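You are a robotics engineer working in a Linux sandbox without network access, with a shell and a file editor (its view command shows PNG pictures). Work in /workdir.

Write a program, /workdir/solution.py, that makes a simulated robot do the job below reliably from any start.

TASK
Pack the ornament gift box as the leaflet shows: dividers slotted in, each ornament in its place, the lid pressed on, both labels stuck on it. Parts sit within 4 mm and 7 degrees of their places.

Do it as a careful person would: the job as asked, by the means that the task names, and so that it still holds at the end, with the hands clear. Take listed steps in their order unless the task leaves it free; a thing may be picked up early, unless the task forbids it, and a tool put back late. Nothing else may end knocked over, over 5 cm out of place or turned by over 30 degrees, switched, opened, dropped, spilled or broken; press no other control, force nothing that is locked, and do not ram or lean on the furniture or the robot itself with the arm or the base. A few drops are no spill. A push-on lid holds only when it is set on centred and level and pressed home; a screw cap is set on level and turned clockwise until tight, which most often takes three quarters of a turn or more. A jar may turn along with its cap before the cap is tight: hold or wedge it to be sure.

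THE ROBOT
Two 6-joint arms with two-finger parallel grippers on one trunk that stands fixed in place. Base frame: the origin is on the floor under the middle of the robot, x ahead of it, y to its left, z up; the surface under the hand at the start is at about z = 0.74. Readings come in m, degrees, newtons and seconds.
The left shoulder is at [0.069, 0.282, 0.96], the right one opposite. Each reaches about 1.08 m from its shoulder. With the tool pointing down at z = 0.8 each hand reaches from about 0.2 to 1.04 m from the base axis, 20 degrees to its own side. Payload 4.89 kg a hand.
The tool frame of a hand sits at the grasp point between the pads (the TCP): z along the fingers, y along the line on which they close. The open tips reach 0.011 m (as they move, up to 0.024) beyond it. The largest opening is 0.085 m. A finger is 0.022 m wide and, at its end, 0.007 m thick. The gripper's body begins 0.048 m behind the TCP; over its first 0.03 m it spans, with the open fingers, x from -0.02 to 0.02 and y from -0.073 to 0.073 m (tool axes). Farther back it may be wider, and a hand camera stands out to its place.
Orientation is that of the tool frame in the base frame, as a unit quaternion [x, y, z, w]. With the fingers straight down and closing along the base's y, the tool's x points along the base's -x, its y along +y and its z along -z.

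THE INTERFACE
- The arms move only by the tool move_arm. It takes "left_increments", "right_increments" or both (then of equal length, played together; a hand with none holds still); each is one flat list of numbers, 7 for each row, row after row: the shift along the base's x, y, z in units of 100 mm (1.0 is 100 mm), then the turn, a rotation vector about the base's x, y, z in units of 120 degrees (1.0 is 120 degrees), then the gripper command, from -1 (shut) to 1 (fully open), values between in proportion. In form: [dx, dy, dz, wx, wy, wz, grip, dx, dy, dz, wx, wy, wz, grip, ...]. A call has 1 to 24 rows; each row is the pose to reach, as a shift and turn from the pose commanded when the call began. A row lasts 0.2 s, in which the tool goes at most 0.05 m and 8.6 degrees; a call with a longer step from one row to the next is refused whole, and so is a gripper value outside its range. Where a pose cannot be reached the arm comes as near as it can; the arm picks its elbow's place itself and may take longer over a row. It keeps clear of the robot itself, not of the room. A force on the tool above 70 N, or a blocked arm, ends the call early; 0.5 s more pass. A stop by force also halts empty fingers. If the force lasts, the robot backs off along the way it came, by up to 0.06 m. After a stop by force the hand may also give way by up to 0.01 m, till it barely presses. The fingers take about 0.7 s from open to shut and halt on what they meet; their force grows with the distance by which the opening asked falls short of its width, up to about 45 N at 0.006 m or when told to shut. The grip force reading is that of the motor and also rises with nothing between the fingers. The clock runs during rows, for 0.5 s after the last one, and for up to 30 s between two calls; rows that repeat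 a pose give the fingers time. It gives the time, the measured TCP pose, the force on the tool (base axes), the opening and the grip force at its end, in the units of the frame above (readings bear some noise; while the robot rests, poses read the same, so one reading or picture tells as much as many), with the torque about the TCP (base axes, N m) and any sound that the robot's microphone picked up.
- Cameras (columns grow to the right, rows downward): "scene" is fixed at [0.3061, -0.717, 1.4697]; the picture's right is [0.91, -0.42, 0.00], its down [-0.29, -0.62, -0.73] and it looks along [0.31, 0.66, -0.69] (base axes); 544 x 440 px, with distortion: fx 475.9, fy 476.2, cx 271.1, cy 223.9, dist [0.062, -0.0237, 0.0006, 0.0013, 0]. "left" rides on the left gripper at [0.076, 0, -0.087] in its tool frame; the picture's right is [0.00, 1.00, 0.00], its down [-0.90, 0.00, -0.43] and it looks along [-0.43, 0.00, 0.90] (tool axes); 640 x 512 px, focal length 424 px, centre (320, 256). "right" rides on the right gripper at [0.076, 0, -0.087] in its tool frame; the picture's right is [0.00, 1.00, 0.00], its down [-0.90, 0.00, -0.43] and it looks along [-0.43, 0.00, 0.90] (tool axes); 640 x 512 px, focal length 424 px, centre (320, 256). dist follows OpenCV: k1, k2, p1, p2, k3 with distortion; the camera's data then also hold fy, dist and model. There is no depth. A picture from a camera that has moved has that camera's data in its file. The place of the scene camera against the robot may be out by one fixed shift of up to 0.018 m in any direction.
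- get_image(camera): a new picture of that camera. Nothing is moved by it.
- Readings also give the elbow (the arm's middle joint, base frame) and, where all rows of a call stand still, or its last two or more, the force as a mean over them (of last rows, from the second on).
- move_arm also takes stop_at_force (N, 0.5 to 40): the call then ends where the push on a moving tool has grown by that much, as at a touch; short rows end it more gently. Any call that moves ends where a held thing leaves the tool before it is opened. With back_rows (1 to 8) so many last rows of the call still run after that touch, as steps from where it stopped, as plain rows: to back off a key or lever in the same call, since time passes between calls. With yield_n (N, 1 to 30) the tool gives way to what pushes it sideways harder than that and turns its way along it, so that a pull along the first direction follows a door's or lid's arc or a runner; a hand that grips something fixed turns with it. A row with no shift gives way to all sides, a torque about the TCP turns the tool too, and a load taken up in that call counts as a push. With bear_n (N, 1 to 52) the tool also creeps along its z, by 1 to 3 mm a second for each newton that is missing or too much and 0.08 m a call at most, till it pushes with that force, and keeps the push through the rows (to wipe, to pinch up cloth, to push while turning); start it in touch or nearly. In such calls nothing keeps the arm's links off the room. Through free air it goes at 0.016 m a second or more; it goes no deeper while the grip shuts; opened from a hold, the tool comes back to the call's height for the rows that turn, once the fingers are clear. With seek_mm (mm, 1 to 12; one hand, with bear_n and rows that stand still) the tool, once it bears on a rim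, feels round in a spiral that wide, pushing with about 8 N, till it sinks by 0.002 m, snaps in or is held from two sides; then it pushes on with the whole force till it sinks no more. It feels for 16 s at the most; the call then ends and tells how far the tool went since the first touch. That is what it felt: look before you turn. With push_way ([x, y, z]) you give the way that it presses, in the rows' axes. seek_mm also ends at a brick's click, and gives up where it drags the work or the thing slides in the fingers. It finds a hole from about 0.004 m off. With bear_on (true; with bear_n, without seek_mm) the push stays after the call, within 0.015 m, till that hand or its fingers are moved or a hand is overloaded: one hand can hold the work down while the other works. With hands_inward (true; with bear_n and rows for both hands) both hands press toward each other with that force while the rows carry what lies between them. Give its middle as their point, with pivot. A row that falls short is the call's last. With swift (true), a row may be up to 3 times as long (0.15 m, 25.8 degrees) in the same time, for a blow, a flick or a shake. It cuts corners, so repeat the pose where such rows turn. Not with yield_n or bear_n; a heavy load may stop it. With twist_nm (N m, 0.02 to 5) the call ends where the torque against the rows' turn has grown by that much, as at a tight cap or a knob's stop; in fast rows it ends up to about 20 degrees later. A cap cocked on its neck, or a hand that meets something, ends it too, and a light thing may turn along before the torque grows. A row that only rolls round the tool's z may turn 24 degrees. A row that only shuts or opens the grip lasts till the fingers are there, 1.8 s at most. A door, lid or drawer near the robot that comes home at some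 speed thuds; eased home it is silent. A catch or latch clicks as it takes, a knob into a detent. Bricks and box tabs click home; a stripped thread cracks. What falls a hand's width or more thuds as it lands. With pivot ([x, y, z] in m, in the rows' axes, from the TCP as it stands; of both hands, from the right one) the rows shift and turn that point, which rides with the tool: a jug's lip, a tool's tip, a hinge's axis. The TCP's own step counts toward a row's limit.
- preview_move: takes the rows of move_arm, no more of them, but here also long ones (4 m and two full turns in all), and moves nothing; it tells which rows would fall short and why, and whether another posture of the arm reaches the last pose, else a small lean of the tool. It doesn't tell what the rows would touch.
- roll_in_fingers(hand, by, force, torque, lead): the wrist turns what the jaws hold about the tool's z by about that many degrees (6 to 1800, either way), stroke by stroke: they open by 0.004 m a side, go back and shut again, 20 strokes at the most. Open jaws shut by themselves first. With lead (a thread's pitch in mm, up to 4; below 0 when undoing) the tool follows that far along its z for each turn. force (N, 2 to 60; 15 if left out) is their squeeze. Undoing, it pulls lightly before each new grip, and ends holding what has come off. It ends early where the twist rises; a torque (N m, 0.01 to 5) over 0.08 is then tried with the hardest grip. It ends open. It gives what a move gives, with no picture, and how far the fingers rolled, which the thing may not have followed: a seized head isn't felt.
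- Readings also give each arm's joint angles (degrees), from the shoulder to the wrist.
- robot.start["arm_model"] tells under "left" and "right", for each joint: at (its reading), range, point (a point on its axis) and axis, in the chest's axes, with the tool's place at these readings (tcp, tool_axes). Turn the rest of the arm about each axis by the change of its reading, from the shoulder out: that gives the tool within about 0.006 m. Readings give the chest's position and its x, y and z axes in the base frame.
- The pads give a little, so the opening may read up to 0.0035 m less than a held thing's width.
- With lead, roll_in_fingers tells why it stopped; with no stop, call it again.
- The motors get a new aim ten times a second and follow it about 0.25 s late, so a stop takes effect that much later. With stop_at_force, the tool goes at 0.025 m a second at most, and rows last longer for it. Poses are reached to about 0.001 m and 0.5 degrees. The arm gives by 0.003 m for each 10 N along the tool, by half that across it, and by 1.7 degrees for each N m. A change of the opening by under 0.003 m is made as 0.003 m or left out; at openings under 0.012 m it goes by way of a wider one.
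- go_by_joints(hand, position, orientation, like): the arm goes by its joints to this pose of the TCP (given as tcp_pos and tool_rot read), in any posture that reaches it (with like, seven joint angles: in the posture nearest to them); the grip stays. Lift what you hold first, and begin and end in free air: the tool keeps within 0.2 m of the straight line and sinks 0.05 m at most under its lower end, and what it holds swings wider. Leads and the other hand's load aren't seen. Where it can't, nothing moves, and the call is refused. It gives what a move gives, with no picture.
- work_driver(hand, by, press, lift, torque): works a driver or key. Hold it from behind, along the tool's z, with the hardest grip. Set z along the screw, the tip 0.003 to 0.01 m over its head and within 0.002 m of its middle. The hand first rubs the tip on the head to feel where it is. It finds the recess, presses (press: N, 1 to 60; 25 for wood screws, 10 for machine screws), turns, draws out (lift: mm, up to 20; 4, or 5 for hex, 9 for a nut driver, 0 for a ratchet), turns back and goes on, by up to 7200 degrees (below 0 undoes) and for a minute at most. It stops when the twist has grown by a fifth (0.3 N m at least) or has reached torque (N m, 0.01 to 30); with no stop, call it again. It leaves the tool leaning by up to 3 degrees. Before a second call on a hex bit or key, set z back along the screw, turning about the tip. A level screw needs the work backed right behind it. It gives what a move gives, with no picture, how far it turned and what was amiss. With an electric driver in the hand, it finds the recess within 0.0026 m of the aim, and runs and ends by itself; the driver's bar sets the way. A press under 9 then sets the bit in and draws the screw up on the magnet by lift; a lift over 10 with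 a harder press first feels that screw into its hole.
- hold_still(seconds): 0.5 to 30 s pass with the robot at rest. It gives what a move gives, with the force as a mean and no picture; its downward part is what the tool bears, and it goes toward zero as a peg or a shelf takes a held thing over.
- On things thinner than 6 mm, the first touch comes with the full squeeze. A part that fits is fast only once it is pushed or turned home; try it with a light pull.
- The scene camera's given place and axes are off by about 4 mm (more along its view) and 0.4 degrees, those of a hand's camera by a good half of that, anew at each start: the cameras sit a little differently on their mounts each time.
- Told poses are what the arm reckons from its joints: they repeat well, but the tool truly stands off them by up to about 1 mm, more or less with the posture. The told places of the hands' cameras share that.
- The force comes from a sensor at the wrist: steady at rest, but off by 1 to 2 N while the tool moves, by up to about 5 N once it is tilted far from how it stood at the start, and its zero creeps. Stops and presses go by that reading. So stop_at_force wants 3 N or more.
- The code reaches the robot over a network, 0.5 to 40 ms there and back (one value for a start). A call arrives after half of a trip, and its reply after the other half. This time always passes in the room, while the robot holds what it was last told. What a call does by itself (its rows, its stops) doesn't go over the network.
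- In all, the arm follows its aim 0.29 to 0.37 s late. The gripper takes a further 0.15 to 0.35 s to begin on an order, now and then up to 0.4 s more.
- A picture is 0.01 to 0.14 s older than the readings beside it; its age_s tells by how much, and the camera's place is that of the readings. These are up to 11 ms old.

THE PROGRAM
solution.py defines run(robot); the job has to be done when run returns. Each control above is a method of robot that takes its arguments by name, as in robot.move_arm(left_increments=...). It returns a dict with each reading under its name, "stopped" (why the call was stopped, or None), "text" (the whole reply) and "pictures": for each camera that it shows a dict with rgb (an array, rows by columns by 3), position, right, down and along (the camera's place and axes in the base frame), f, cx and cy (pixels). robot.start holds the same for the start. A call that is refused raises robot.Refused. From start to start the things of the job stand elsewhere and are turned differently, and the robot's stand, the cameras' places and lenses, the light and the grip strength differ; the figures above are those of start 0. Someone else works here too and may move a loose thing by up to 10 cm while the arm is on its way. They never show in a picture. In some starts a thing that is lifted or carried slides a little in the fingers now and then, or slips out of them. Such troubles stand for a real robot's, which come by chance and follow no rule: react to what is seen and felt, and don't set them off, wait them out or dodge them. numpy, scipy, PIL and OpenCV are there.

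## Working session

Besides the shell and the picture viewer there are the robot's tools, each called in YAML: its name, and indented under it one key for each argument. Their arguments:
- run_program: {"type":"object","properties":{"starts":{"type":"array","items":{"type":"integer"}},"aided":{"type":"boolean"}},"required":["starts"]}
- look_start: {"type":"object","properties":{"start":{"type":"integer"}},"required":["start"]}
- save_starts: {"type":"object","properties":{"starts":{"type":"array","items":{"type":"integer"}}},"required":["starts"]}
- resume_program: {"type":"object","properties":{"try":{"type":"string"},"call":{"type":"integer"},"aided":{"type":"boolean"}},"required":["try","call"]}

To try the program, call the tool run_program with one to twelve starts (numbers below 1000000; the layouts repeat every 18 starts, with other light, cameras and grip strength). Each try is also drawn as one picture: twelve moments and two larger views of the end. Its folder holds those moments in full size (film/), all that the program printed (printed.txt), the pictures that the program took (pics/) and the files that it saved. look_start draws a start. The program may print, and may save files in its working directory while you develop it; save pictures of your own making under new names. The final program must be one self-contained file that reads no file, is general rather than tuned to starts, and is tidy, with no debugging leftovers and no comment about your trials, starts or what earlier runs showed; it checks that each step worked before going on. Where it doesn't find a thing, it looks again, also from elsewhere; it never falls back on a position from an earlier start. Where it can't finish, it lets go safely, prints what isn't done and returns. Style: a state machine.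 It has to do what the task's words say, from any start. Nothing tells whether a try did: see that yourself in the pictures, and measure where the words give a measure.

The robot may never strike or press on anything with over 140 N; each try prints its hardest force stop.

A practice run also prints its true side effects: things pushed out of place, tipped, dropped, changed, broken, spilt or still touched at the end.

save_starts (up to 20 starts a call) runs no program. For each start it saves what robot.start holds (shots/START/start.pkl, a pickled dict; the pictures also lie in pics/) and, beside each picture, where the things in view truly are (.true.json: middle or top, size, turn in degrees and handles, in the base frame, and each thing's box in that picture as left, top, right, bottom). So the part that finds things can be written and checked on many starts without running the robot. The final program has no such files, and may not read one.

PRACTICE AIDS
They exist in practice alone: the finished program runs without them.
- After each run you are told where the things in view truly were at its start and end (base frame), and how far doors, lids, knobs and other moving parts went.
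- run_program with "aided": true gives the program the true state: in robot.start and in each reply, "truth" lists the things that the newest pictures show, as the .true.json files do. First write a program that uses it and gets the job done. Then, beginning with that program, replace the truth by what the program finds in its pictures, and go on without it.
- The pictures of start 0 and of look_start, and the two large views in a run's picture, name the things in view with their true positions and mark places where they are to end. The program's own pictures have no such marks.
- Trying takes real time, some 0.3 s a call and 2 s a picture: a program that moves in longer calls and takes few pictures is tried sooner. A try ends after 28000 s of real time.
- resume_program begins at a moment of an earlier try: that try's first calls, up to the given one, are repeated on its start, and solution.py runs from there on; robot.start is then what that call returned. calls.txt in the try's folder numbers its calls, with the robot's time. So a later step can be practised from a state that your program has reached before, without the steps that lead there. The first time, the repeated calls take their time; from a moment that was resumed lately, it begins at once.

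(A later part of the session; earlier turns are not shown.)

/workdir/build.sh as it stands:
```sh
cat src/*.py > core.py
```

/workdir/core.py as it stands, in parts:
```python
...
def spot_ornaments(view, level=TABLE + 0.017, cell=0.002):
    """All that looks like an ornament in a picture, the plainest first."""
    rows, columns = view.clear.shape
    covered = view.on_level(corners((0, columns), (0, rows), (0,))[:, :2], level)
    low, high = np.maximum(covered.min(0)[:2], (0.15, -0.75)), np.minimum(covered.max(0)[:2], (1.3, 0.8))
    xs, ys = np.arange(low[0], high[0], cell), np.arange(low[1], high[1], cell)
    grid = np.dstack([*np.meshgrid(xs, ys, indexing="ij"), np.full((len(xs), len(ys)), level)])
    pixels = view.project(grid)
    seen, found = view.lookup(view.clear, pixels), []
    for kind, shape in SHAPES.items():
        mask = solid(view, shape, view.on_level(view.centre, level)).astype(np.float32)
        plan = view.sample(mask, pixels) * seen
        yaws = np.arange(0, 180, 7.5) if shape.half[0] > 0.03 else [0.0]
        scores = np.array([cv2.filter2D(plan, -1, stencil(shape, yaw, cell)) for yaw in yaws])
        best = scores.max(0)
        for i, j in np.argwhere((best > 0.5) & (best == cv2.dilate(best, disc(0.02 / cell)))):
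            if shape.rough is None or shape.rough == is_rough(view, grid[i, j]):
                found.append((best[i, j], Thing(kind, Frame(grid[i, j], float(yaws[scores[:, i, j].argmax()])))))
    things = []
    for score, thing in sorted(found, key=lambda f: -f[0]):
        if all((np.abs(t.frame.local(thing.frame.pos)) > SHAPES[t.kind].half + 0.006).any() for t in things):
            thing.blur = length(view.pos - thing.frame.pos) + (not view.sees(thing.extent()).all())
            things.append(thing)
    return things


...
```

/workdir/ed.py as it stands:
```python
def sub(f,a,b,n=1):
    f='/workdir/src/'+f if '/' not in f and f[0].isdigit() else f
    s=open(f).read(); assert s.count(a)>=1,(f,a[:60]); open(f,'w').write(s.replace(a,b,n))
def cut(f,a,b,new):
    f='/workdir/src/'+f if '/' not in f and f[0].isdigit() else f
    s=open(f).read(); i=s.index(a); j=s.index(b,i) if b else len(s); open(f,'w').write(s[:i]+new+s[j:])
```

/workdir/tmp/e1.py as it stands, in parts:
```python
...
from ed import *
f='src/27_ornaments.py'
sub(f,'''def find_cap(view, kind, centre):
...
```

```bash
cd /workdir && ls runs | tail -30; ls -la runs/101_start86 runs/100_start84 | head -30; du -sh runs; grep -n "0.0018" src/55_ornament.py core.py; cat solution.py; for r in 098 099 100; do ls runs/${r}_*/log.txt | wc -l; done
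```

```text
097_start53
098_start72
098_start73
098_start74
098_start75
098_start76
098_start77
098_start78
098_start79
098_start80
098_start81
099_start82
099_start83
099_start84
099_start85
100_start77
100_start83
100_start84
101_start86
101_start87
101_start88
101_start89
101_start90
101_start91
101_start92
101_start93
101_start94
101_start95
101_start96
101_start97
runs/100_start84:
total 16
drwxr-xr-x   2 agent agent  4096 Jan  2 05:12 .
drwxr-xr-x 257 agent agent 12288 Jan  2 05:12 ..

runs/101_start86:
total 16
drwxr-xr-x   2 agent agent  4096 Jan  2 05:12 .
drwxr-xr-x 257 agent agent 12288 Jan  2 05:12 ..
25G	runs
src/55_ornament.py:448:        if (length(self.way_back()) > 0.0018 or distance > 4) and self.visits[State.CORRECT] < 3:
core.py:2403:        if (length(self.way_back()) > 0.0018 or distance > 4) and self.visits[State.CORRECT] < 3:
import sys; sys.path.insert(0,'/workdir')
import harness
def run(robot): harness.run(robot,)
0
0
0ls: cannot access 'runs/098_*/log.txt': No such file or directory
ls: cannot access 'runs/099_*/log.txt': No such file or directory
ls: cannot access 'runs/100_*/log.txt': No such file or directory
```

```bash
cd /workdir && df -h . | tail -1; for r in $(ls runs | cut -c1-3 | sort -u); do echo -n "$r:$(find runs/${r}_* -type f | wc -l) "; done; echo; ls src tmp | wc -l; cp core.py /tmp/core_before.py; sh build.sh; cmp core.py /tmp/core_before.py && echo same; wc -l core.py; python3 -c "import core; print('ok')"; cat sm.py | head -40
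```

```text
/dev/vda        252G   27G   56G  33% /
002:1 003:13 004:12 005:10 006:10 007:315 008:4 009:4 010:4 011:4 012:4 013:4 014:4 015:4 016:4 017:4 018:4 019:4 020:4 021:4 022:5 023:7 024:7 025:8 026:5 027:4 028:4 029:4 030:18 031:20 032:22 033:22 034:4 035:4 036:4 037:4 038:4 039:28 040:55 041:68 042:12 043:427 044:335 045:4 046:4 047:4 048:23 049:76 050:18 051:20 052:749 053:252 054:15 055:62 056:66 057:297 058:15 059:19 060:19 061:443 062:1142 063:36 064:33 065:308 066:51 067:378 068:42 069:314 070:147 071:78 072:179 073:323 074:32 075:208 076:235 077:11 078:462 079:30 080:64 081:18 082:79 083:25 084:424 085:1187 086:1188 087:850 088:448 089:98 090:21 091:26 092:1400 093:4 094:4 095:4 096:4 097:10 098:0 099:0 100:0 101:0 
43
same
2885 core.py
ok
import re,glob,sys
for d in sorted(glob.glob('/workdir/runs/%03d_*'%int(sys.argv[1].split(':')[0])),key=lambda d:int(d.split('start')[1])):
    if ':' in sys.argv[1] and not d.endswith('start'+sys.argv[1].split(':')[1]): continue
    out=[]
    for blk in open(d+'/log.txt').read().split('\n#'):
        i=blk.lstrip('#').split()[0]; o=[]
        done=[l for l in blk.splitlines() if 'check>done' in l]
        if done:
            m=re.search(r'TRUE \[([^]]*)\] tilt (\d+)',done[0]) or re.search(r'LAB \[([^]]*)\]()',done[0]) or re.search(r'err \[([^]]*)\]()',done[0].replace('trayerr',''))
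            if m: o.append(','.join('%.0f'%float(x) for x in m[1].split()[:2])+(' y%.0f'%float(m[1].split()[2]) if abs(float(m[1].split()[2]))>2.5 else '')+(' t'+m[2] if i in('8','9','10','11') and m[2] and abs(int(m[2])-50)>3 or i in('12','13','14','15') and m[2] not in('0','') else ''))
            elif 'seen' in done[0]: o.append('s'+','.join(done[0].split('seen ')[1].split()[:2]))
        else: o.append('FAIL')
        for k,c in (('A','set_aside>'),('R','make_room>'),('U','turn_up>'),('C','correct>'),('S','search>'),('F','>find')):
            n=blk.count(c)-(blk.count('set_aside>find')+blk.count('search>find')+blk.count('make_room>find')+blk.count('turn_up>find') if k=='F' else 0)
            if n>(k=='C'): o.append(k+str(n))
        tr=[re.sub(r'^the [\w ]+: ','',l)[:42] for l in blk.splitlines() if l.startswith('the ')]
        o+=['<%s>'%t+('x%d'%tr.count(t) if tr.count(t)>1 else '') for t in dict.fromkeys(tr)]
        if 'left the tool' in blk: o.append('LEFT%d'%blk.count('left the tool'))
        if 'passed its limit' in blk or 'blocked' in blk: o.append('HIT')
        if 'Traceback' in blk: o.append('CRASH')
        if o: out.append(i+':'+' '.join(o))
    print(d.split('/')[-1],' | '.join(out))
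```

```bash
cd /workdir && for d in runs/0[4-9]*; do case $d in runs/057_*|runs/087_*) ;; *) find $d -maxdepth 1 \( -name 'v[0-9][0-9][0-9][0-9].pkl' -o -name 'state[0-9][0-9].pkl' \) -delete;; esac; done; du -sh runs
head -30 core.py; grep -n '#' core.py | grep -v '# -----' | cut -c1-170; grep -n 'open(\|pickle\|import \|print(' core.py; python3 -m pyflakes core.py 2>&1 | head
```

```text
2.6G	runs
"""Packs the ornament gift box: dividers, ornaments, lid and labels, in the leaflet's order.

Everything is found with the hand cameras, by fitting the known shapes of the parts to their pictures.
Each step of the leaflet is a small state machine (find, pick, place, check, and states that put things
right), which `carry_out` runs. Lengths are in metres and angles in degrees unless it says otherwise.
"""
import itertools
from collections import Counter
from contextlib import suppress
from copy import copy
from dataclasses import dataclass, replace
from enum import Enum
from functools import cached_property, lru_cache

import cv2
import numpy as np
from scipy.ndimage import map_coordinates
from scipy.optimize import least_squares
from scipy.spatial.transform import Rotation

MM = 0.001
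UP = np.array([0.0, 0.0, 1.0])
TABLE = 0.74
FLOOR = TABLE + 0.004                       # inside of the tray
RIM = TABLE + 0.044
DOWNWARD = np.diag([-1.0, 1.0, -1.0])       # tool axes at yaw 0
CAMERA_AT = np.array([0.076, 0.0, -0.087])  # in tool axes
CAMERA_ALONG = np.array([-0.431, 0.0, 0.902])


24:FLOOR = TABLE + 0.004                       # inside of the tray
26:DOWNWARD = np.diag([-1.0, 1.0, -1.0])       # tool axes at yaw 0
27:CAMERA_AT = np.array([0.076, 0.0, -0.087])  # in tool axes
120:        self.hidden_below = np.zeros((1, 1))        # heights, for each pixel or for all
392:DIVIDER_TOP = TABLE + 0.042                 # as it stands in the rack
394:LID_TOP = TABLE + 0.030                     # as it lies on the table
397:LABEL_ROWS = (0.032, -0.032)                # on the dispenser: the price label and the caution label
399:RACK = [(0.108, -0.034), (0.078, 0.0), (0.078, 0.034)]   # half length and place of each divider
507:    profile: list          # (place along x, radius) in millimetres
508:    rest: float            # height of its middle over what it lies on
509:    rough: bool = None     # tells it from the other round thing of its colour
510:    gaps: float = 0.0      # size of the gaps between its coloured parts
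537:SPECKS = {"brown": 0.003, "gold": 0.0013}       # size of the stray bits of these colours on the tray
546:    blur: float = 1.0      # the less, the better it was seen
797:    best, flatter = [], np.array([1.0, 1.0, 0.22])      # heights are the least sure, so they tell lines apart least
918:        self.load = None        # while it carries something: spheres round that, in tool axes
1135:    # Heights at which to cross the table, each with how far the hand is drawn in on the way up.
1140:        self.arm = self.arms["right"]       # the one at work
1144:        self.slotted = []                   # half length and place of the dividers in the tray
1145:        self.things = []                    # ornaments that are not packed
1146:        self.packed = []                    # places in the tray that are filled
1147:        self.views = []                     # of the last survey
1149:        self.label_turn = None              # which way round the labels go on
1151:    # ---- obstacles
1197:    # ---- moving
1247:    # ---- looking
1373:    FIND = "find"           # measure the part from close by
1374:    SEARCH = "search"       # look over the whole table again
1376:    MAKE_ROOM = "make_room"  # drag it to where the fingers can get round it
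1377:    TURN_UP = "turn_up"     # roll it until the right side is up
1378:    SET_ASIDE = "set_aside"  # put it down where it can be taken in a better way
1384:    WAIT = "wait"           # for an earlier step, which has to be done again
1396:    turn: float = 0.0       # of a part that fits both ways round
1401:    vital = True            # the later steps make no sense without it
1407:        self.flaw = None    # what is amiss with it although it is over
1648:        self.crossing = crossing            # the step of the divider that this one is slotted over
1649:        self.twin = twin                    # a later step with a divider just like this one
1655:        self.left_at = None     # where it was when the fingers last had it
1656:        self.next_move = None   # of the other hand, if this one cannot slot it in as it holds it
1657:        self.may_have_turned = False        # in the fingers, by meeting something
1659:    # ---- finding it
1728:    # ---- choosing a grip
1802:    # ---- moving it
1961:    start: float            # y of the pushing face, as far back as the walls allow
1963:    height: float = 3.0     # of the finger tip over the tray's floor
1973:    width: float            # between the pads
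1974:    squeeze: float          # the opening asked for
1976:    depth: float            # of the finger tips beyond its middle
1977:    along: tuple            # places along it where it can be gripped
1978:    down_y: float           # where it is set down
1991:CAP_TILT = 48.5       # a little less than in the leaflet: the cap's weight rolls the ball on
2003:        self.cap = self.berries = None      # the directions of a bauble's cap, and of berries that are not on top
2004:        self.doubted = None     # a place that the slanting look did not confirm, so it is looked at from above again
2005:        self.lying = None       # where it is thought to lie in its cell
2006:        self.home = None        # the point of the tray to which it belongs, as it has been set down
2009:    # ---- finding it
2082:    # ---- choosing a grip
2183:    # ---- moving it
2267:    # ---- bringing it to its exact place
2416:LID_ON = RIM + 0.0025       # height of its top when it is home
2417:BOW_MIDDLE = 0.008          # over the lid's top
2615:    PLACES = ((-0.0683, -0.0522), (0.068, -0.0523))     # on the lid
2616:    FLAP = 0.0333           # from a label's free end to where it bends in front of the fingers
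2617:    STUB = 0.005            # from there to the finger tips
2618:    DEPTH = 0.0115          # how deep its other end then sits between them
2619:    LET_GO = 0.014          # the opening that frees it
2620:    PRESSES = (0.033, 0.016, 0.0)       # openings at which the finger tips together cover its length
2830:# How often one step may come to a state before it is given up; 10 for the other states.
2864:        except (Trouble, ValueError) as trouble:        # the latter from a fit to a picture that shows too little
7:import itertools
8:from collections import Counter
9:from contextlib import suppress
10:from copy import copy
11:from dataclasses import dataclass, replace
12:from enum import Enum
13:from functools import cached_property, lru_cache
15:import cv2
16:import numpy as np
17:from scipy.ndimage import map_coordinates
18:from scipy.optimize import least_squares
19:from scipy.spatial.transform import Rotation
2866:            print(f"{step.name}: {reason}")
2885:    print("Not done: " + "; ".join(undone) if undone else "The box is packed.")
python3.13: No module named pyflakes
```

```bash
cd /workdir && python3 - <<'E'
import ast,re,collections
src=open('core.py').read(); t=ast.parse(src)
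words=collections.Counter(re.findall(r'[A-Za-z_]\w*',src))
for n in ast.walk(t):
    if isinstance(n,(ast.FunctionDef,ast.ClassDef)) and words[n.name]<2: print('unused',n.name)
    if isinstance(n,(ast.Import,ast.ImportFrom)):
        for a in n.names:
            if words[(a.asname or a.name).split('.')[0]]<2: print('unused import',a.name)
for n in t.body:
    if isinstance(n,ast.Assign):
        for x in ast.walk(n.targets[0]):
            if isinstance(x,ast.Name) and words[x.id]<2: print('unused const',x.id)
for n in ast.walk(t):
    if isinstance(n,ast.FunctionDef):
        body=ast.get_source_segment(src,n); w=collections.Counter(re.findall(r'[A-Za-z_]\w*',body))
        for a in n.args.args:
            if w[a.arg]<2 and a.arg!='self': print('unused arg',n.name,a.arg)
        for x in ast.walk(n):
            if isinstance(x,ast.Name) and isinstance(x.ctx,ast.Store) and w[x.id]<2 and x.id!='_': print('unused local',n.name,x.id)
for m in re.finditer(r'(?i)\b(trial|start \d|run \d|debug|todo|tried|earlier run|test)\w*',src): print('word',src.count('\n',0,m.start())+1,m.group(0))
E
cat src/60_lid.py
```

```text
unused local spot_ornaments score
unused arg contrast scale
unused arg contrast width
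unused arg contrast scale


# ------------------------------------------------------------------ the lid and its labels

LID_ON = RIM + 0.0025       # height of its top when it is home
BOW_MIDDLE = 0.008          # over the lid's top


def spot_bows(view):
    """The red patches that are too large for a ball, the largest first: each one's radius, and its place
    if it is on a lid that lies on the table."""
    level = LID_TOP + BOW_MIDDLE
    gaps = disc(0.014 * view.scale(view.on_level(view.centre, level)))
    mask = cv2.morphologyEx((view.colours["red"] & view.clear).astype(np.uint8), cv2.MORPH_CLOSE, gaps)
    radii = cv2.distanceTransform(np.pad(mask, 1), cv2.DIST_L2, 5)[1:-1, 1:-1]
    peaks = np.argwhere((radii > 8) & (radii == cv2.dilate(radii, disc(25))))
    patches = [(radii[tuple(peak)] / view.scale(point), point)
               for peak, point in zip(peaks, view.on_level(peaks[:, ::-1], level))]
    return sorted((patch for patch in patches if 0.0163 < patch[0] < 0.03), key=lambda patch: -patch[0])


def fit_bow(view, point):
    return fit_ornament([view], "bow", Frame(point, 0.0), z_play=0.01)


def find_sloping_lid(views, point):
    """The lid at any height and slope, its bow being in line with a point in the first view:
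    the share of its outline that agrees, and its frame."""
    spots = np.array([views[0].on_level(views[0].project(point), z) for z in np.arange(LID_TOP, RIM + 0.07, 0.002)])
    start = max((fit_ornament(views, "bow", Frame(spot, 0.0), z_play=10) for spot in spots[::4]), key=lambda f: f[0])
    ridges = [cv2.morphologyEx(view.smooth @ BLUISH, cv2.MORPH_TOPHAT, disc(7)) for view in views]
    ridges = [np.clip(ridge / (20 + np.abs(view.smooth @ BLUISH)), 0, 0.2) * view.clear
              for view, ridge in zip(views, ridges)]
    bow, angles = start[1].pos, corners(span(90, 3), span(28, 4), span(28, 4))
    for reach in (0.005, 0.0025, 0.0015):
        axes = Rotation.from_euler("ZYX", angles, degrees=True).as_matrix()
        points = bow + (LID.points[::3] - BOW_MIDDLE * UP) @ axes.transpose(0, 2, 1)
        score = sum(view.lookup(cv2.dilate(ridge, disc(2 * reach * view.scale(bow))), view.project(points)).mean(1)
                    for view, ridge in zip(views, ridges))
        best = np.argsort(-score)[:40]
        angles = (angles[best, None] + 200 * reach * corners(*[span(2, 1)] * 3)).reshape(-1, 3)
    return max((fit_outline(views, LID, frame_from(bow - BOW_MIDDLE * way[:, 2], way), free=6)
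                for way in axes[best[::5]]), key=lambda fit: fit[0])


class Lid(Step):
    """Takes the lid by its bow and presses it onto the tray."""

    def __init__(self, bench):
        super().__init__(bench, "the lid")
        self.snapped = False
        self.attempts = self.pushes = 0

    def measure(self):
        """Looks closely at each red thing that may be the bow until the lid shows under one."""
        bench = self.bench
        patches = sorted((patch for view in bench.views for patch in spot_bows(view)
                          if bench.is_on_table(patch[1], view)), key=lambda patch: -patch[0])
        places = ([bench.lid.pos] if bench.lid else []) + [place for _, place in patches]
        for _ in range(5):
            if not places:
                break
            looked_at = places[0]
            view = bench.look_at(looked_at, 0.3, slant=10)
            seen = [place for _, place in spot_bows(view) if bench.is_on_table(place, view)]
            places = [place for place in seen + places if length(flat(place - looked_at)) > 0.05]
            for place in [place for place in seen if length(flat(place - looked_at)) <= 0.05][:1]:
                share, frame = fit_lid(view, fit_bow(view, place)[1].pos, LID_TOP)
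                if share < 0.6:
                    views = [view] + bench.look_round(place)
                    share, frame = max((share, frame), find_sloping_lid(views, place), key=lambda fit: fit[0])
                if share > 0.35:
                    bench.lid = frame
                    bench.things = [t for t in bench.things if length(flat(t.frame.pos - frame.pos)) > 0.05]
                    return True
        bench.lid = None
        return False

    def find(self):
        return State.PICK if self.measure() else State.SEARCH

    def goal(self, turned, height=0.0):
        return Frame(at_height(self.bench.tray.pos, LID_ON + height), self.bench.tray.yaw + turned)

    def plan(self):
        bench = self.bench
        clutter = bench.clutter(but=bench.lid)
        for lean in [np.zeros(3)] + [size * heading(way) for size in (10, 20, 30) for way in (0, 180, 90, 270)]:
            for arm in bench.nearer_first(bench.lid.pos):
                room, moves = bench.room(arm), []
                for twist, turned in itertools.product((90, 270, 0, 180), (0, 180)):
                    hold = Hold(tips_at((0, 0, 0.0025 + 0.0003 * length(lean)), twist, lean, 0.036))
                    pick, put = hold.pose(arm, bench.lid), hold.pose(arm, self.goal(turned))
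                    if (self.grasp_gap(arm, pick, 0.06, 0.036, np.vstack([room, clutter])) >= 0
                            and bench.is_free(arm, [put, put.raised(0.07)], 0.036, room)):
                        turns = abs(pick.yaw - put.yaw) + 0.5 * abs(put.yaw - arm.outward(put.pos))
                        cost = turns + 200 * (twist % 180 == 0)
                        moves.append((cost, len(moves), Move(arm, pick, 0.06, hold, turn=turned), put))
                for _, _, move, put in sorted(moves):
                    if self.can_go(arm, move.pick.backed(0.05), put.raised(0.07)):
                        return move
        raise Trouble("no arm can take it")

    def pick(self):
        bench = self.bench
        self.move = move = self.plan()
        view = self.hover()
        share, bow = fit_bow(view, bench.lid.place(BOW_MIDDLE * UP))
        if share < 0.5 or length(bow.pos - bench.lid.place(BOW_MIDDLE * UP)) > 0.004:
            return State.FIND
        if not bench.lid.pitch:
            share, frame = fit_outline([view], LID, home_in([view], LID, bench.lid, 0.003, 1.5)[1])
            move.pick = move.hold.pose(move.arm, frame if share > 0.25 else bench.lid)
        self.come_down()
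        self.take(0.031, (0.032, 0.046), corners(span(0.1, 0.05), span(0.07, 0.035), (-0.015,)), 0.022)
        offset = self.goal(0.0).local(bench.lid.pos)
        if length(flat(offset)) < 0.005 and offset[2] < 0.02:
            return self.press_home()
        self.lift()
        bench.lid = None
        return State.PLACE

    def see_in_hand(self, view):
        """Measures how it sits in the fingers, where it may have slid or turned."""
        tool = self.move.arm.actual
        frame = self.move.hold.frame(tool)
        share, bow = fit_bow(view, frame.pos + BOW_MIDDLE * UP)
        if share > 0.8:
            frame = Frame(at_height(bow.pos, frame.pos[2]), frame.yaw)
        spots = frame.pos + corners(span(0.005, 0.0006), (0.0,), span(0.005, 0.0008)) @ spin(tool.yaw).T
        score, lined = search_outline([view], LID, spots, frame.yaw + span(12, 0.25), 0.0006)
        if score > 0.2:
            frame = Frame(at_height(lined.pos, frame.pos[2]), lined.yaw)
        self.move.hold = Hold.of(frame, tool)

    def hook_corner(self, level):
        """Dips one corner over the tray's, draws it up against the walls and levels off."""
        arm, tray = self.move.arm, self.bench.tray
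        corner = (-1) ** self.attempts * np.array([1.0, 1.0, 0.0])
        outward, dip = spin(tray.yaw) @ corner, spin(tray.yaw) @ (corner * (0.9, 1.2, 0.0))
        tipped = replace(level, lean=np.subtract(level.lean, 1.5 * dip)).raised(0.006)
        arm.go(tipped.shifted(0.004 * outward + 0.008 * UP), step=0.003)
        if arm.touch(tipped.shifted(0.004 * outward), 4):
            raise Trouble("it caught on the tray's rim")
        arm.go(tipped.shifted(-0.0015 * outward), step=0.0005)
        if arm.touch(level.shifted(-0.0015 * outward), 5):
            raise Trouble("it caught on the tray's rim")

    def place(self):
        move, arm = self.move, self.move.arm

        def pose(height):
            return move.hold.pose(arm, self.goal(move.turn, height))

        self.see_in_hand(self.show_tray(pose(0.07)))
        arm.go(pose(0.036), step=0.015, rest=2)
        view = arm.look()
        self.bench.track_tray(view)
        self.see_in_hand(view)
        self.attempts += 1
        if self.attempts > 1:
            self.hook_corner(pose(0.026))
        else:
            arm.go(pose(0.036), step=0.003)
        if arm.touch(arm.pose.at_height(pose(0.004).pos[2]), 4) and arm.pose.pos[2] > pose(0.012).pos[2]:
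            raise Trouble("it caught on the tray's rim")
        return self.press_home()

    def press_home(self):
        """Presses it down until it snaps. If it stays silent under two firm pushes, it is left like that."""
        arm = self.move.arm
        weight, seated = arm.force[2], self.move.hold.pose(arm, self.goal(0.0)).pos[2]
        for _ in range(30):
            self.snapped = self.snapped or "snap" in str(arm.reading.get("heard"))
            if self.snapped or arm.force[2] - weight > 52:
                break
            arm.follow(arm.pose.raised(-0.0015), step=0.002)
        self.pushes += 1
        arm.follow(arm.pose.at_height(max(arm.actual.pos[2], seated)), step=0.003)
        arm.grip(0.06)
        arm.go(arm.pose.backed(0.05), step=0.015, rest=0)
        return State.CHECK

    def check(self):
        bench = self.bench
        bench.lid = bench.lid or self.goal(0.0)
        if not self.snapped and self.pushes < 2:
            return State.FIND
        view = bench.look_at(bench.tray.pos, 0.3, slant=10)
        if not bench.track_tray(view):
            bench.refind_tray(bench.arm)
            return State.CHECK
        share, bow = fit_bow(view, self.goal(0.0, BOW_MIDDLE).pos)
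        if share < 0.4 or length(flat(bow.pos - bench.tray.pos)) > 0.008:
            self.snapped = False
            return State.FIND
        bench.lid, self.flaw = self.goal(0.0), None if self.snapped else "it did not snap home"
        return State.DONE


class Label(Step):
    """Peels a label off the dispenser and lays it on the lid, where the other hand holds it down as it is let go."""
    vital = False
    PLACES = ((-0.0683, -0.0522), (0.068, -0.0523))     # on the lid
    FLAP = 0.0333           # from a label's free end to where it bends in front of the fingers
    STUB = 0.005            # from there to the finger tips
    DEPTH = 0.0115          # how deep its other end then sits between them
    LET_GO = 0.014          # the opening that frees it
    PRESSES = (0.033, 0.016, 0.0)       # openings at which the finger tips together cover its length

    def __init__(self, bench, name, index):
        super().__init__(bench, name)
        self.index = index
        self.outline = Outline([Edge(a, b, REDDER) for a, b, _ in sides(0.025, LABEL_WIDTHS[index] / 2, 0.0)], 0.003)
        self.end = Outline(LABEL_ENDS[index], 0.002)
        self.on_dispenser = Outline(LABEL_ENDS[index] + DISPENSER_EDGES, 0.003)
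        self.carried = False

    def is_on_dispenser(self, view):
        return self.end.shows([view], self.bench.dispenser, 0.001) > 0.3

    def keep_facing(self, frame):
        """The dispenser's new frame, the same way round as before."""
        return Frame(frame.pos, frame.yaw + 180 * (abs(wrap(frame.yaw - self.bench.dispenser.yaw)) > 90))

    def find(self):
        bench = self.bench
        view = bench.look_at(bench.dispenser.pos, 0.24, slant=10)
        score, frame = find_dispenser([view])
        if score < 0.35:
            return State.SEARCH
        bench.dispenser = self.keep_facing(fit_outline([view], DISPENSER, frame)[1])
        if not self.is_on_dispenser(view):
            raise Trouble("it is neither on the dispenser nor in its place")
        return State.PICK

    def search(self):
        super().search()
        score, frame = find_dispenser(self.bench.views)
        if score > 0.12:
            self.bench.dispenser = self.keep_facing(frame)
        return State.FIND

    def goal(self, index, turned):
        lid = Frame(at_height(self.bench.tray.pos, LID_ON), self.bench.tray.yaw + turned)
        return Frame(lid.place((*self.PLACES[index], 0.0)), lid.yaw)

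    def laying(self, arm, goal, tool):
        """Poses from over the lid down to it, the tool turned and leaning as given. The label's free end comes
        straight down on its place and stays there while the fingers go round it, until that end lies flat."""
        lean, poses = length(tool.lean), []
        for angle in np.linspace(90 - lean, 0.4 * lean - 3, 5):
            fold = goal.place(np.array([0.025, 0, 0]) + turn([0, angle, 0]) @ (-self.FLAP, 0, 0))
            poses.append(arm.unwound(tips_at(fold, goal.yaw + tool.yaw, lean * heading(goal.yaw)).backed(self.STUB)))
        return [poses[0].raised(0.025)] + poses

    def holding(self, arm, goal, laid, slack=0.0):
        """The pose in which the other hand has a finger tip's edge on the free end, clear of this hand
        but for a slack in the margin between them."""
        bench, other = self.bench, arm.partner
        body = np.vstack([arm.spheres(pose, opening) for pose, opening in (
            (laid, 0.0), (laid, self.LET_GO), (laid.backed(0.03), self.LET_GO))])
        blocks = np.vstack([bench.room(other, laid), block(bench.lid, (0, 0, 0), (0, 0, 0), 0.026)])
        choices = []
        for lean, way, twist in itertools.product(range(0, 41, 10), goal.yaw + 180 + span(90, 15), range(0, 360, 90)):
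            to_middle = turn(-lean * heading(way + 90)) @ heading(way) * (0.0065 if twist % 180 else 0.011)
            pose = other.unwound(tips_at(goal.place((0.0185, 0, 0)) + to_middle, way + twist, lean * heading(way)))
            spheres = [other.spheres(p, 0.0) for p in (pose, pose.raised(0.01), pose.raised(0.01).backed(0.04))]
            if all(s is not None for s in spheres):
                spheres = np.vstack(spheres)
                between = np.linalg.norm(spheres[:, None, :3] - body[:, :3], axis=-1) - spheres[:, 3:] - body[:, 3]
                choices.append((-min(between.min(), clearance(blocks, spheres)), len(choices), pose))
        blocks = np.vstack([blocks, bench.clutter()])
        for overlap, _, pose in sorted(choices)[:12]:
            if overlap < slack and bench.route(other, pose.raised(0.01).backed(0.04), blocks, other.park):
                return pose
        return None

    def pressing(self, arm, goal, side):
        """Poses just over the label for each opening with which it is pressed on."""
        return [arm.unwound(tips_at(goal.pos + 0.008 * UP, goal.yaw + side, opening=opening))
                for opening in self.PRESSES]

    def pinch(self, arm, index, side, lean):
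        """The pose in which the fingers close on a label's end."""
        dispenser = self.bench.dispenser
        return arm.unwound(tips_at(dispenser.place((-0.0328, LABEL_ROWS[index], 0.0005)), dispenser.yaw + side,
                                   lean * heading(dispenser.yaw)))

    def find_move(self, index, turned):
        """A way in which a label can be taken and laid, starting with both arms parked; None if there is none."""
        bench, goal = self.bench, self.goal(index, turned)
        for slope, arm, side in itertools.product((30, 45), bench.nearer_first(bench.dispenser.pos), (90, -90)):
            tool = Pose(np.zeros(3), side, (slope, 0, 0))
            poses, room = self.laying(arm, goal, tool), bench.room(arm)
            if not (bench.is_free(arm, poses + [poses[-1].backed(0.03)] + self.pressing(arm, goal, side), 0.033, room)
                    and self.holding(arm, goal, poses[-1])):
                continue
            for lean in (45, 38, 30):
                pick, opening = self.pinch(arm, index, side, lean), 0.046 * np.cos(np.radians(lean))
                way = bench.route(arm, pick.backed(0.03), room)
                if (way and bench.is_free(arm, [pick, pick.backed(0.03), pick.raised(0.05)], opening,
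                                          np.vstack([room, bench.clutter()[2:]]))
                        and self.can_go(arm, pick.backed(0.03), poses[0]) and arm.reaches(*way, pick)):
                    return Move(arm, pick, opening, Hold(tool), turn=turned)
        return None

    def plan(self):
        """The first label settles which way round both go on: so that the arms can do both."""
        bench = self.bench
        for arm in (bench.arm.partner, bench.arm):
            bench.make_way(arm)
        options = [[self.find_move(index, turned) for index in range(self.index, 2)]
                   for turned in ((0, 180) if bench.label_turn is None else (bench.label_turn,))]
        move = max(options, key=lambda moves: sum(
            100 + length(move.pick.lean) - length(move.hold.tool.lean) for move in moves if move))[0]
        if move is None:
            raise Trouble("no arm can take it")
        return move

    def pick(self):
        bench = self.bench
        self.move = move = self.plan()
        arm = move.arm
        bench.measure_tray(arm)
        bench.travel(arm, move.pick.backed(0.03), opening=move.opening, rest=2)
        view = arm.look()
        score, frame = home_in([view], self.on_dispenser, bench.dispenser, 0.004, 0.0)
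        if score < 0.3:
            return State.FIND
        bench.dispenser = fit_outline([view], self.on_dispenser, frame, free=2)[1]
        move.pick = self.pinch(arm, self.index, move.hold.tool.yaw, length(move.pick.lean))
        arm.go(move.pick.backed(0.025), rest=0)
        if arm.touch(move.pick, 5):
            raise Trouble("the fingers met something on the way to it")
        arm.grip(0.0)
        arm.go(move.pick.raised(0.05), step=0.005)
        if self.is_on_dispenser(arm.look()):
            raise Trouble("it did not come off the dispenser")
        self.carried, bench.label_turn = True, move.turn
        return State.PLACE

    def offset(self, view):
        """How far the hand has to be set along the label, for how deep it sits in the fingers.
        Its edge shows as a bright line between them."""
        tool, depths = self.move.arm.pose, np.arange(0.0, 0.026, 0.0002)
        points = tool.pos + corners((0.011,), span(0.003, 0.0002), tip_reach(0.0) - depths) @ tool.axes.T
        light = np.log(view.sample(view.rgb.mean(-1), view.project(points)).reshape(-1, len(depths)) + 10)
        ridge = light[4:-4] - np.maximum(light[:-8], light[8:])
        line = ridge[ridge[:, 30:50].mean(1).argmax(), 30:]
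        bright = line[:20].mean()
        if bright < 0.3:
            return 0.0
        return 0.73 * (np.clip(depths[30 + np.cumsum(line - bright / 2).argmax()], 0.008, 0.02) - self.DEPTH)

    def place(self):
        bench, move, arm = self.bench, self.move, self.move.arm
        other, side = arm.partner, move.hold.tool.yaw
        bench.travel(arm, self.laying(arm, self.goal(self.index, move.turn), move.hold.tool)[0], rest=2)
        view, measured = arm.look(), bench.tray
        offset = self.offset(view)
        if bench.track_tray(view) and length(bench.tray.pos - measured.pos) < 0.0045:
            bench.tray = measured
        else:
            bench.refind_tray(arm)
        goal = self.goal(self.index, move.turn)
        poses = self.laying(arm, Frame(goal.place((offset, 0, 0)), goal.yaw), move.hold.tool)
        holding = self.holding(arm, goal, poses[-1], 0.005)
        if holding is None:
            raise Trouble("the other hand cannot hold it down")
        bench.travel(arm, poses[0], rest=0)
        arm.go(poses[1].raised(0.006), step=0.01, rest=0)
        arm.go(*poses[1:], step=0.003, rest=2)
        bench.travel(other, holding.raised(0.01).backed(0.04), arm.pose, opening=0.0)
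        other.go(holding.raised(0.01), step=0.008, rest=3)
        self.press(other)
        self.carried = False
        arm.grip(self.LET_GO)
        arm.go(arm.pose.backed(0.03), step=0.003)
        other.follow(holding.raised(0.01), step=0.003, rest=0)
        other.go(other.pose.backed(0.04), step=0.01, rest=0)
        for pose, opening in zip(self.pressing(arm, goal, side), self.PRESSES):
            if opening == self.PRESSES[0]:
                bench.travel(arm, pose.raised(0.02), opening=opening)
            arm.go(pose, opening=opening, rest=4)
            self.press(arm)
            arm.follow(pose, step=0.003, rest=0)
        arm.go(arm.pose.at_height(CRUISE))
        return State.CHECK

    def check(self):
        bench = self.bench
        if bench.label_turn is None:
            return State.FIND
        goal = self.goal(self.index, bench.label_turn)
        for slant in (0, 25, 45):
            view = bench.look_at((goal.pos + at_height(bench.tray.pos, LID_ON)) / 2, 0.25, slant=slant)
            bench.track_tray(view)
            goal = self.goal(self.index, bench.label_turn)
            share, frame = home_in([view], self.outline, goal, 0.015, 12.0)
            if share > 0.55:
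                self.judge(length(frame.pos - goal.pos) / MM, wrap(frame.yaw - goal.yaw))
                return State.DONE
        return State.FIND

    def recover(self):
        for arm in (self.bench.arm, self.bench.arm.partner):
            if arm.pose.pos[2] < CRUISE - 0.03:
                arm.retreat(arm.pose.raised(0.03), step=0.006)
        return State.PLACE if self.carried else State.CHECK

    def let_go(self):
        if self.carried:
            self.put_down(self.move.arm)
```

```bash
cd /workdir && python3 - <<'E'
from ed import *
sub('src/27_ornaments.py',"for score, thing in sorted(found","for _, thing in sorted(found")
E
sh build.sh && cp core.py solution.py && grep -n -B1 -A6 'def contrast' solution.py | head -50
```

```text
245-
246:    def contrast(self, colours_at, width, scale):
247-        """How plainly the edges show, given the colours at a distance in pixels across them."""
248-        left, right = colours_at(width), colours_at(-width)
249-        return ((left - right) * self.cues).sum(-1) / (20 + (left + right).mean(-1) / 2)
250-
251-    def score(self, views, spots, axes, step):
252-        """How well it shows at each spot, to within a step."""
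--
269-
270:    def contrast(self, colours_at, width, scale):
271-        middle, left, right = (colours_at(k * max(2.0, 0.0016 * scale)) @ BLUISH for k in (0, 1, -1))
272-        return 3 * (middle - np.maximum(left, right)) / (20 + np.abs(middle))
273-
274-
275-class Creases(Outline):
276-    """An outline whose edges may be lighter on either side, as card is against card."""
--
278-    @staticmethod
279:    def contrast(colours_at, width, scale):
280-        left, right = colours_at(width), colours_at(-width)
281-        return 3 * np.maximum(np.abs(left - right).max(-1) / (20 + (left + right).mean(-1) / 2) - 0.025, 0)
282-
283-
284-def sides(half_x, half_y, z, middle=(0.0, 0.0)):
285-    """Start, end and outward direction of a level rectangle's sides, anticlockwise."""
```

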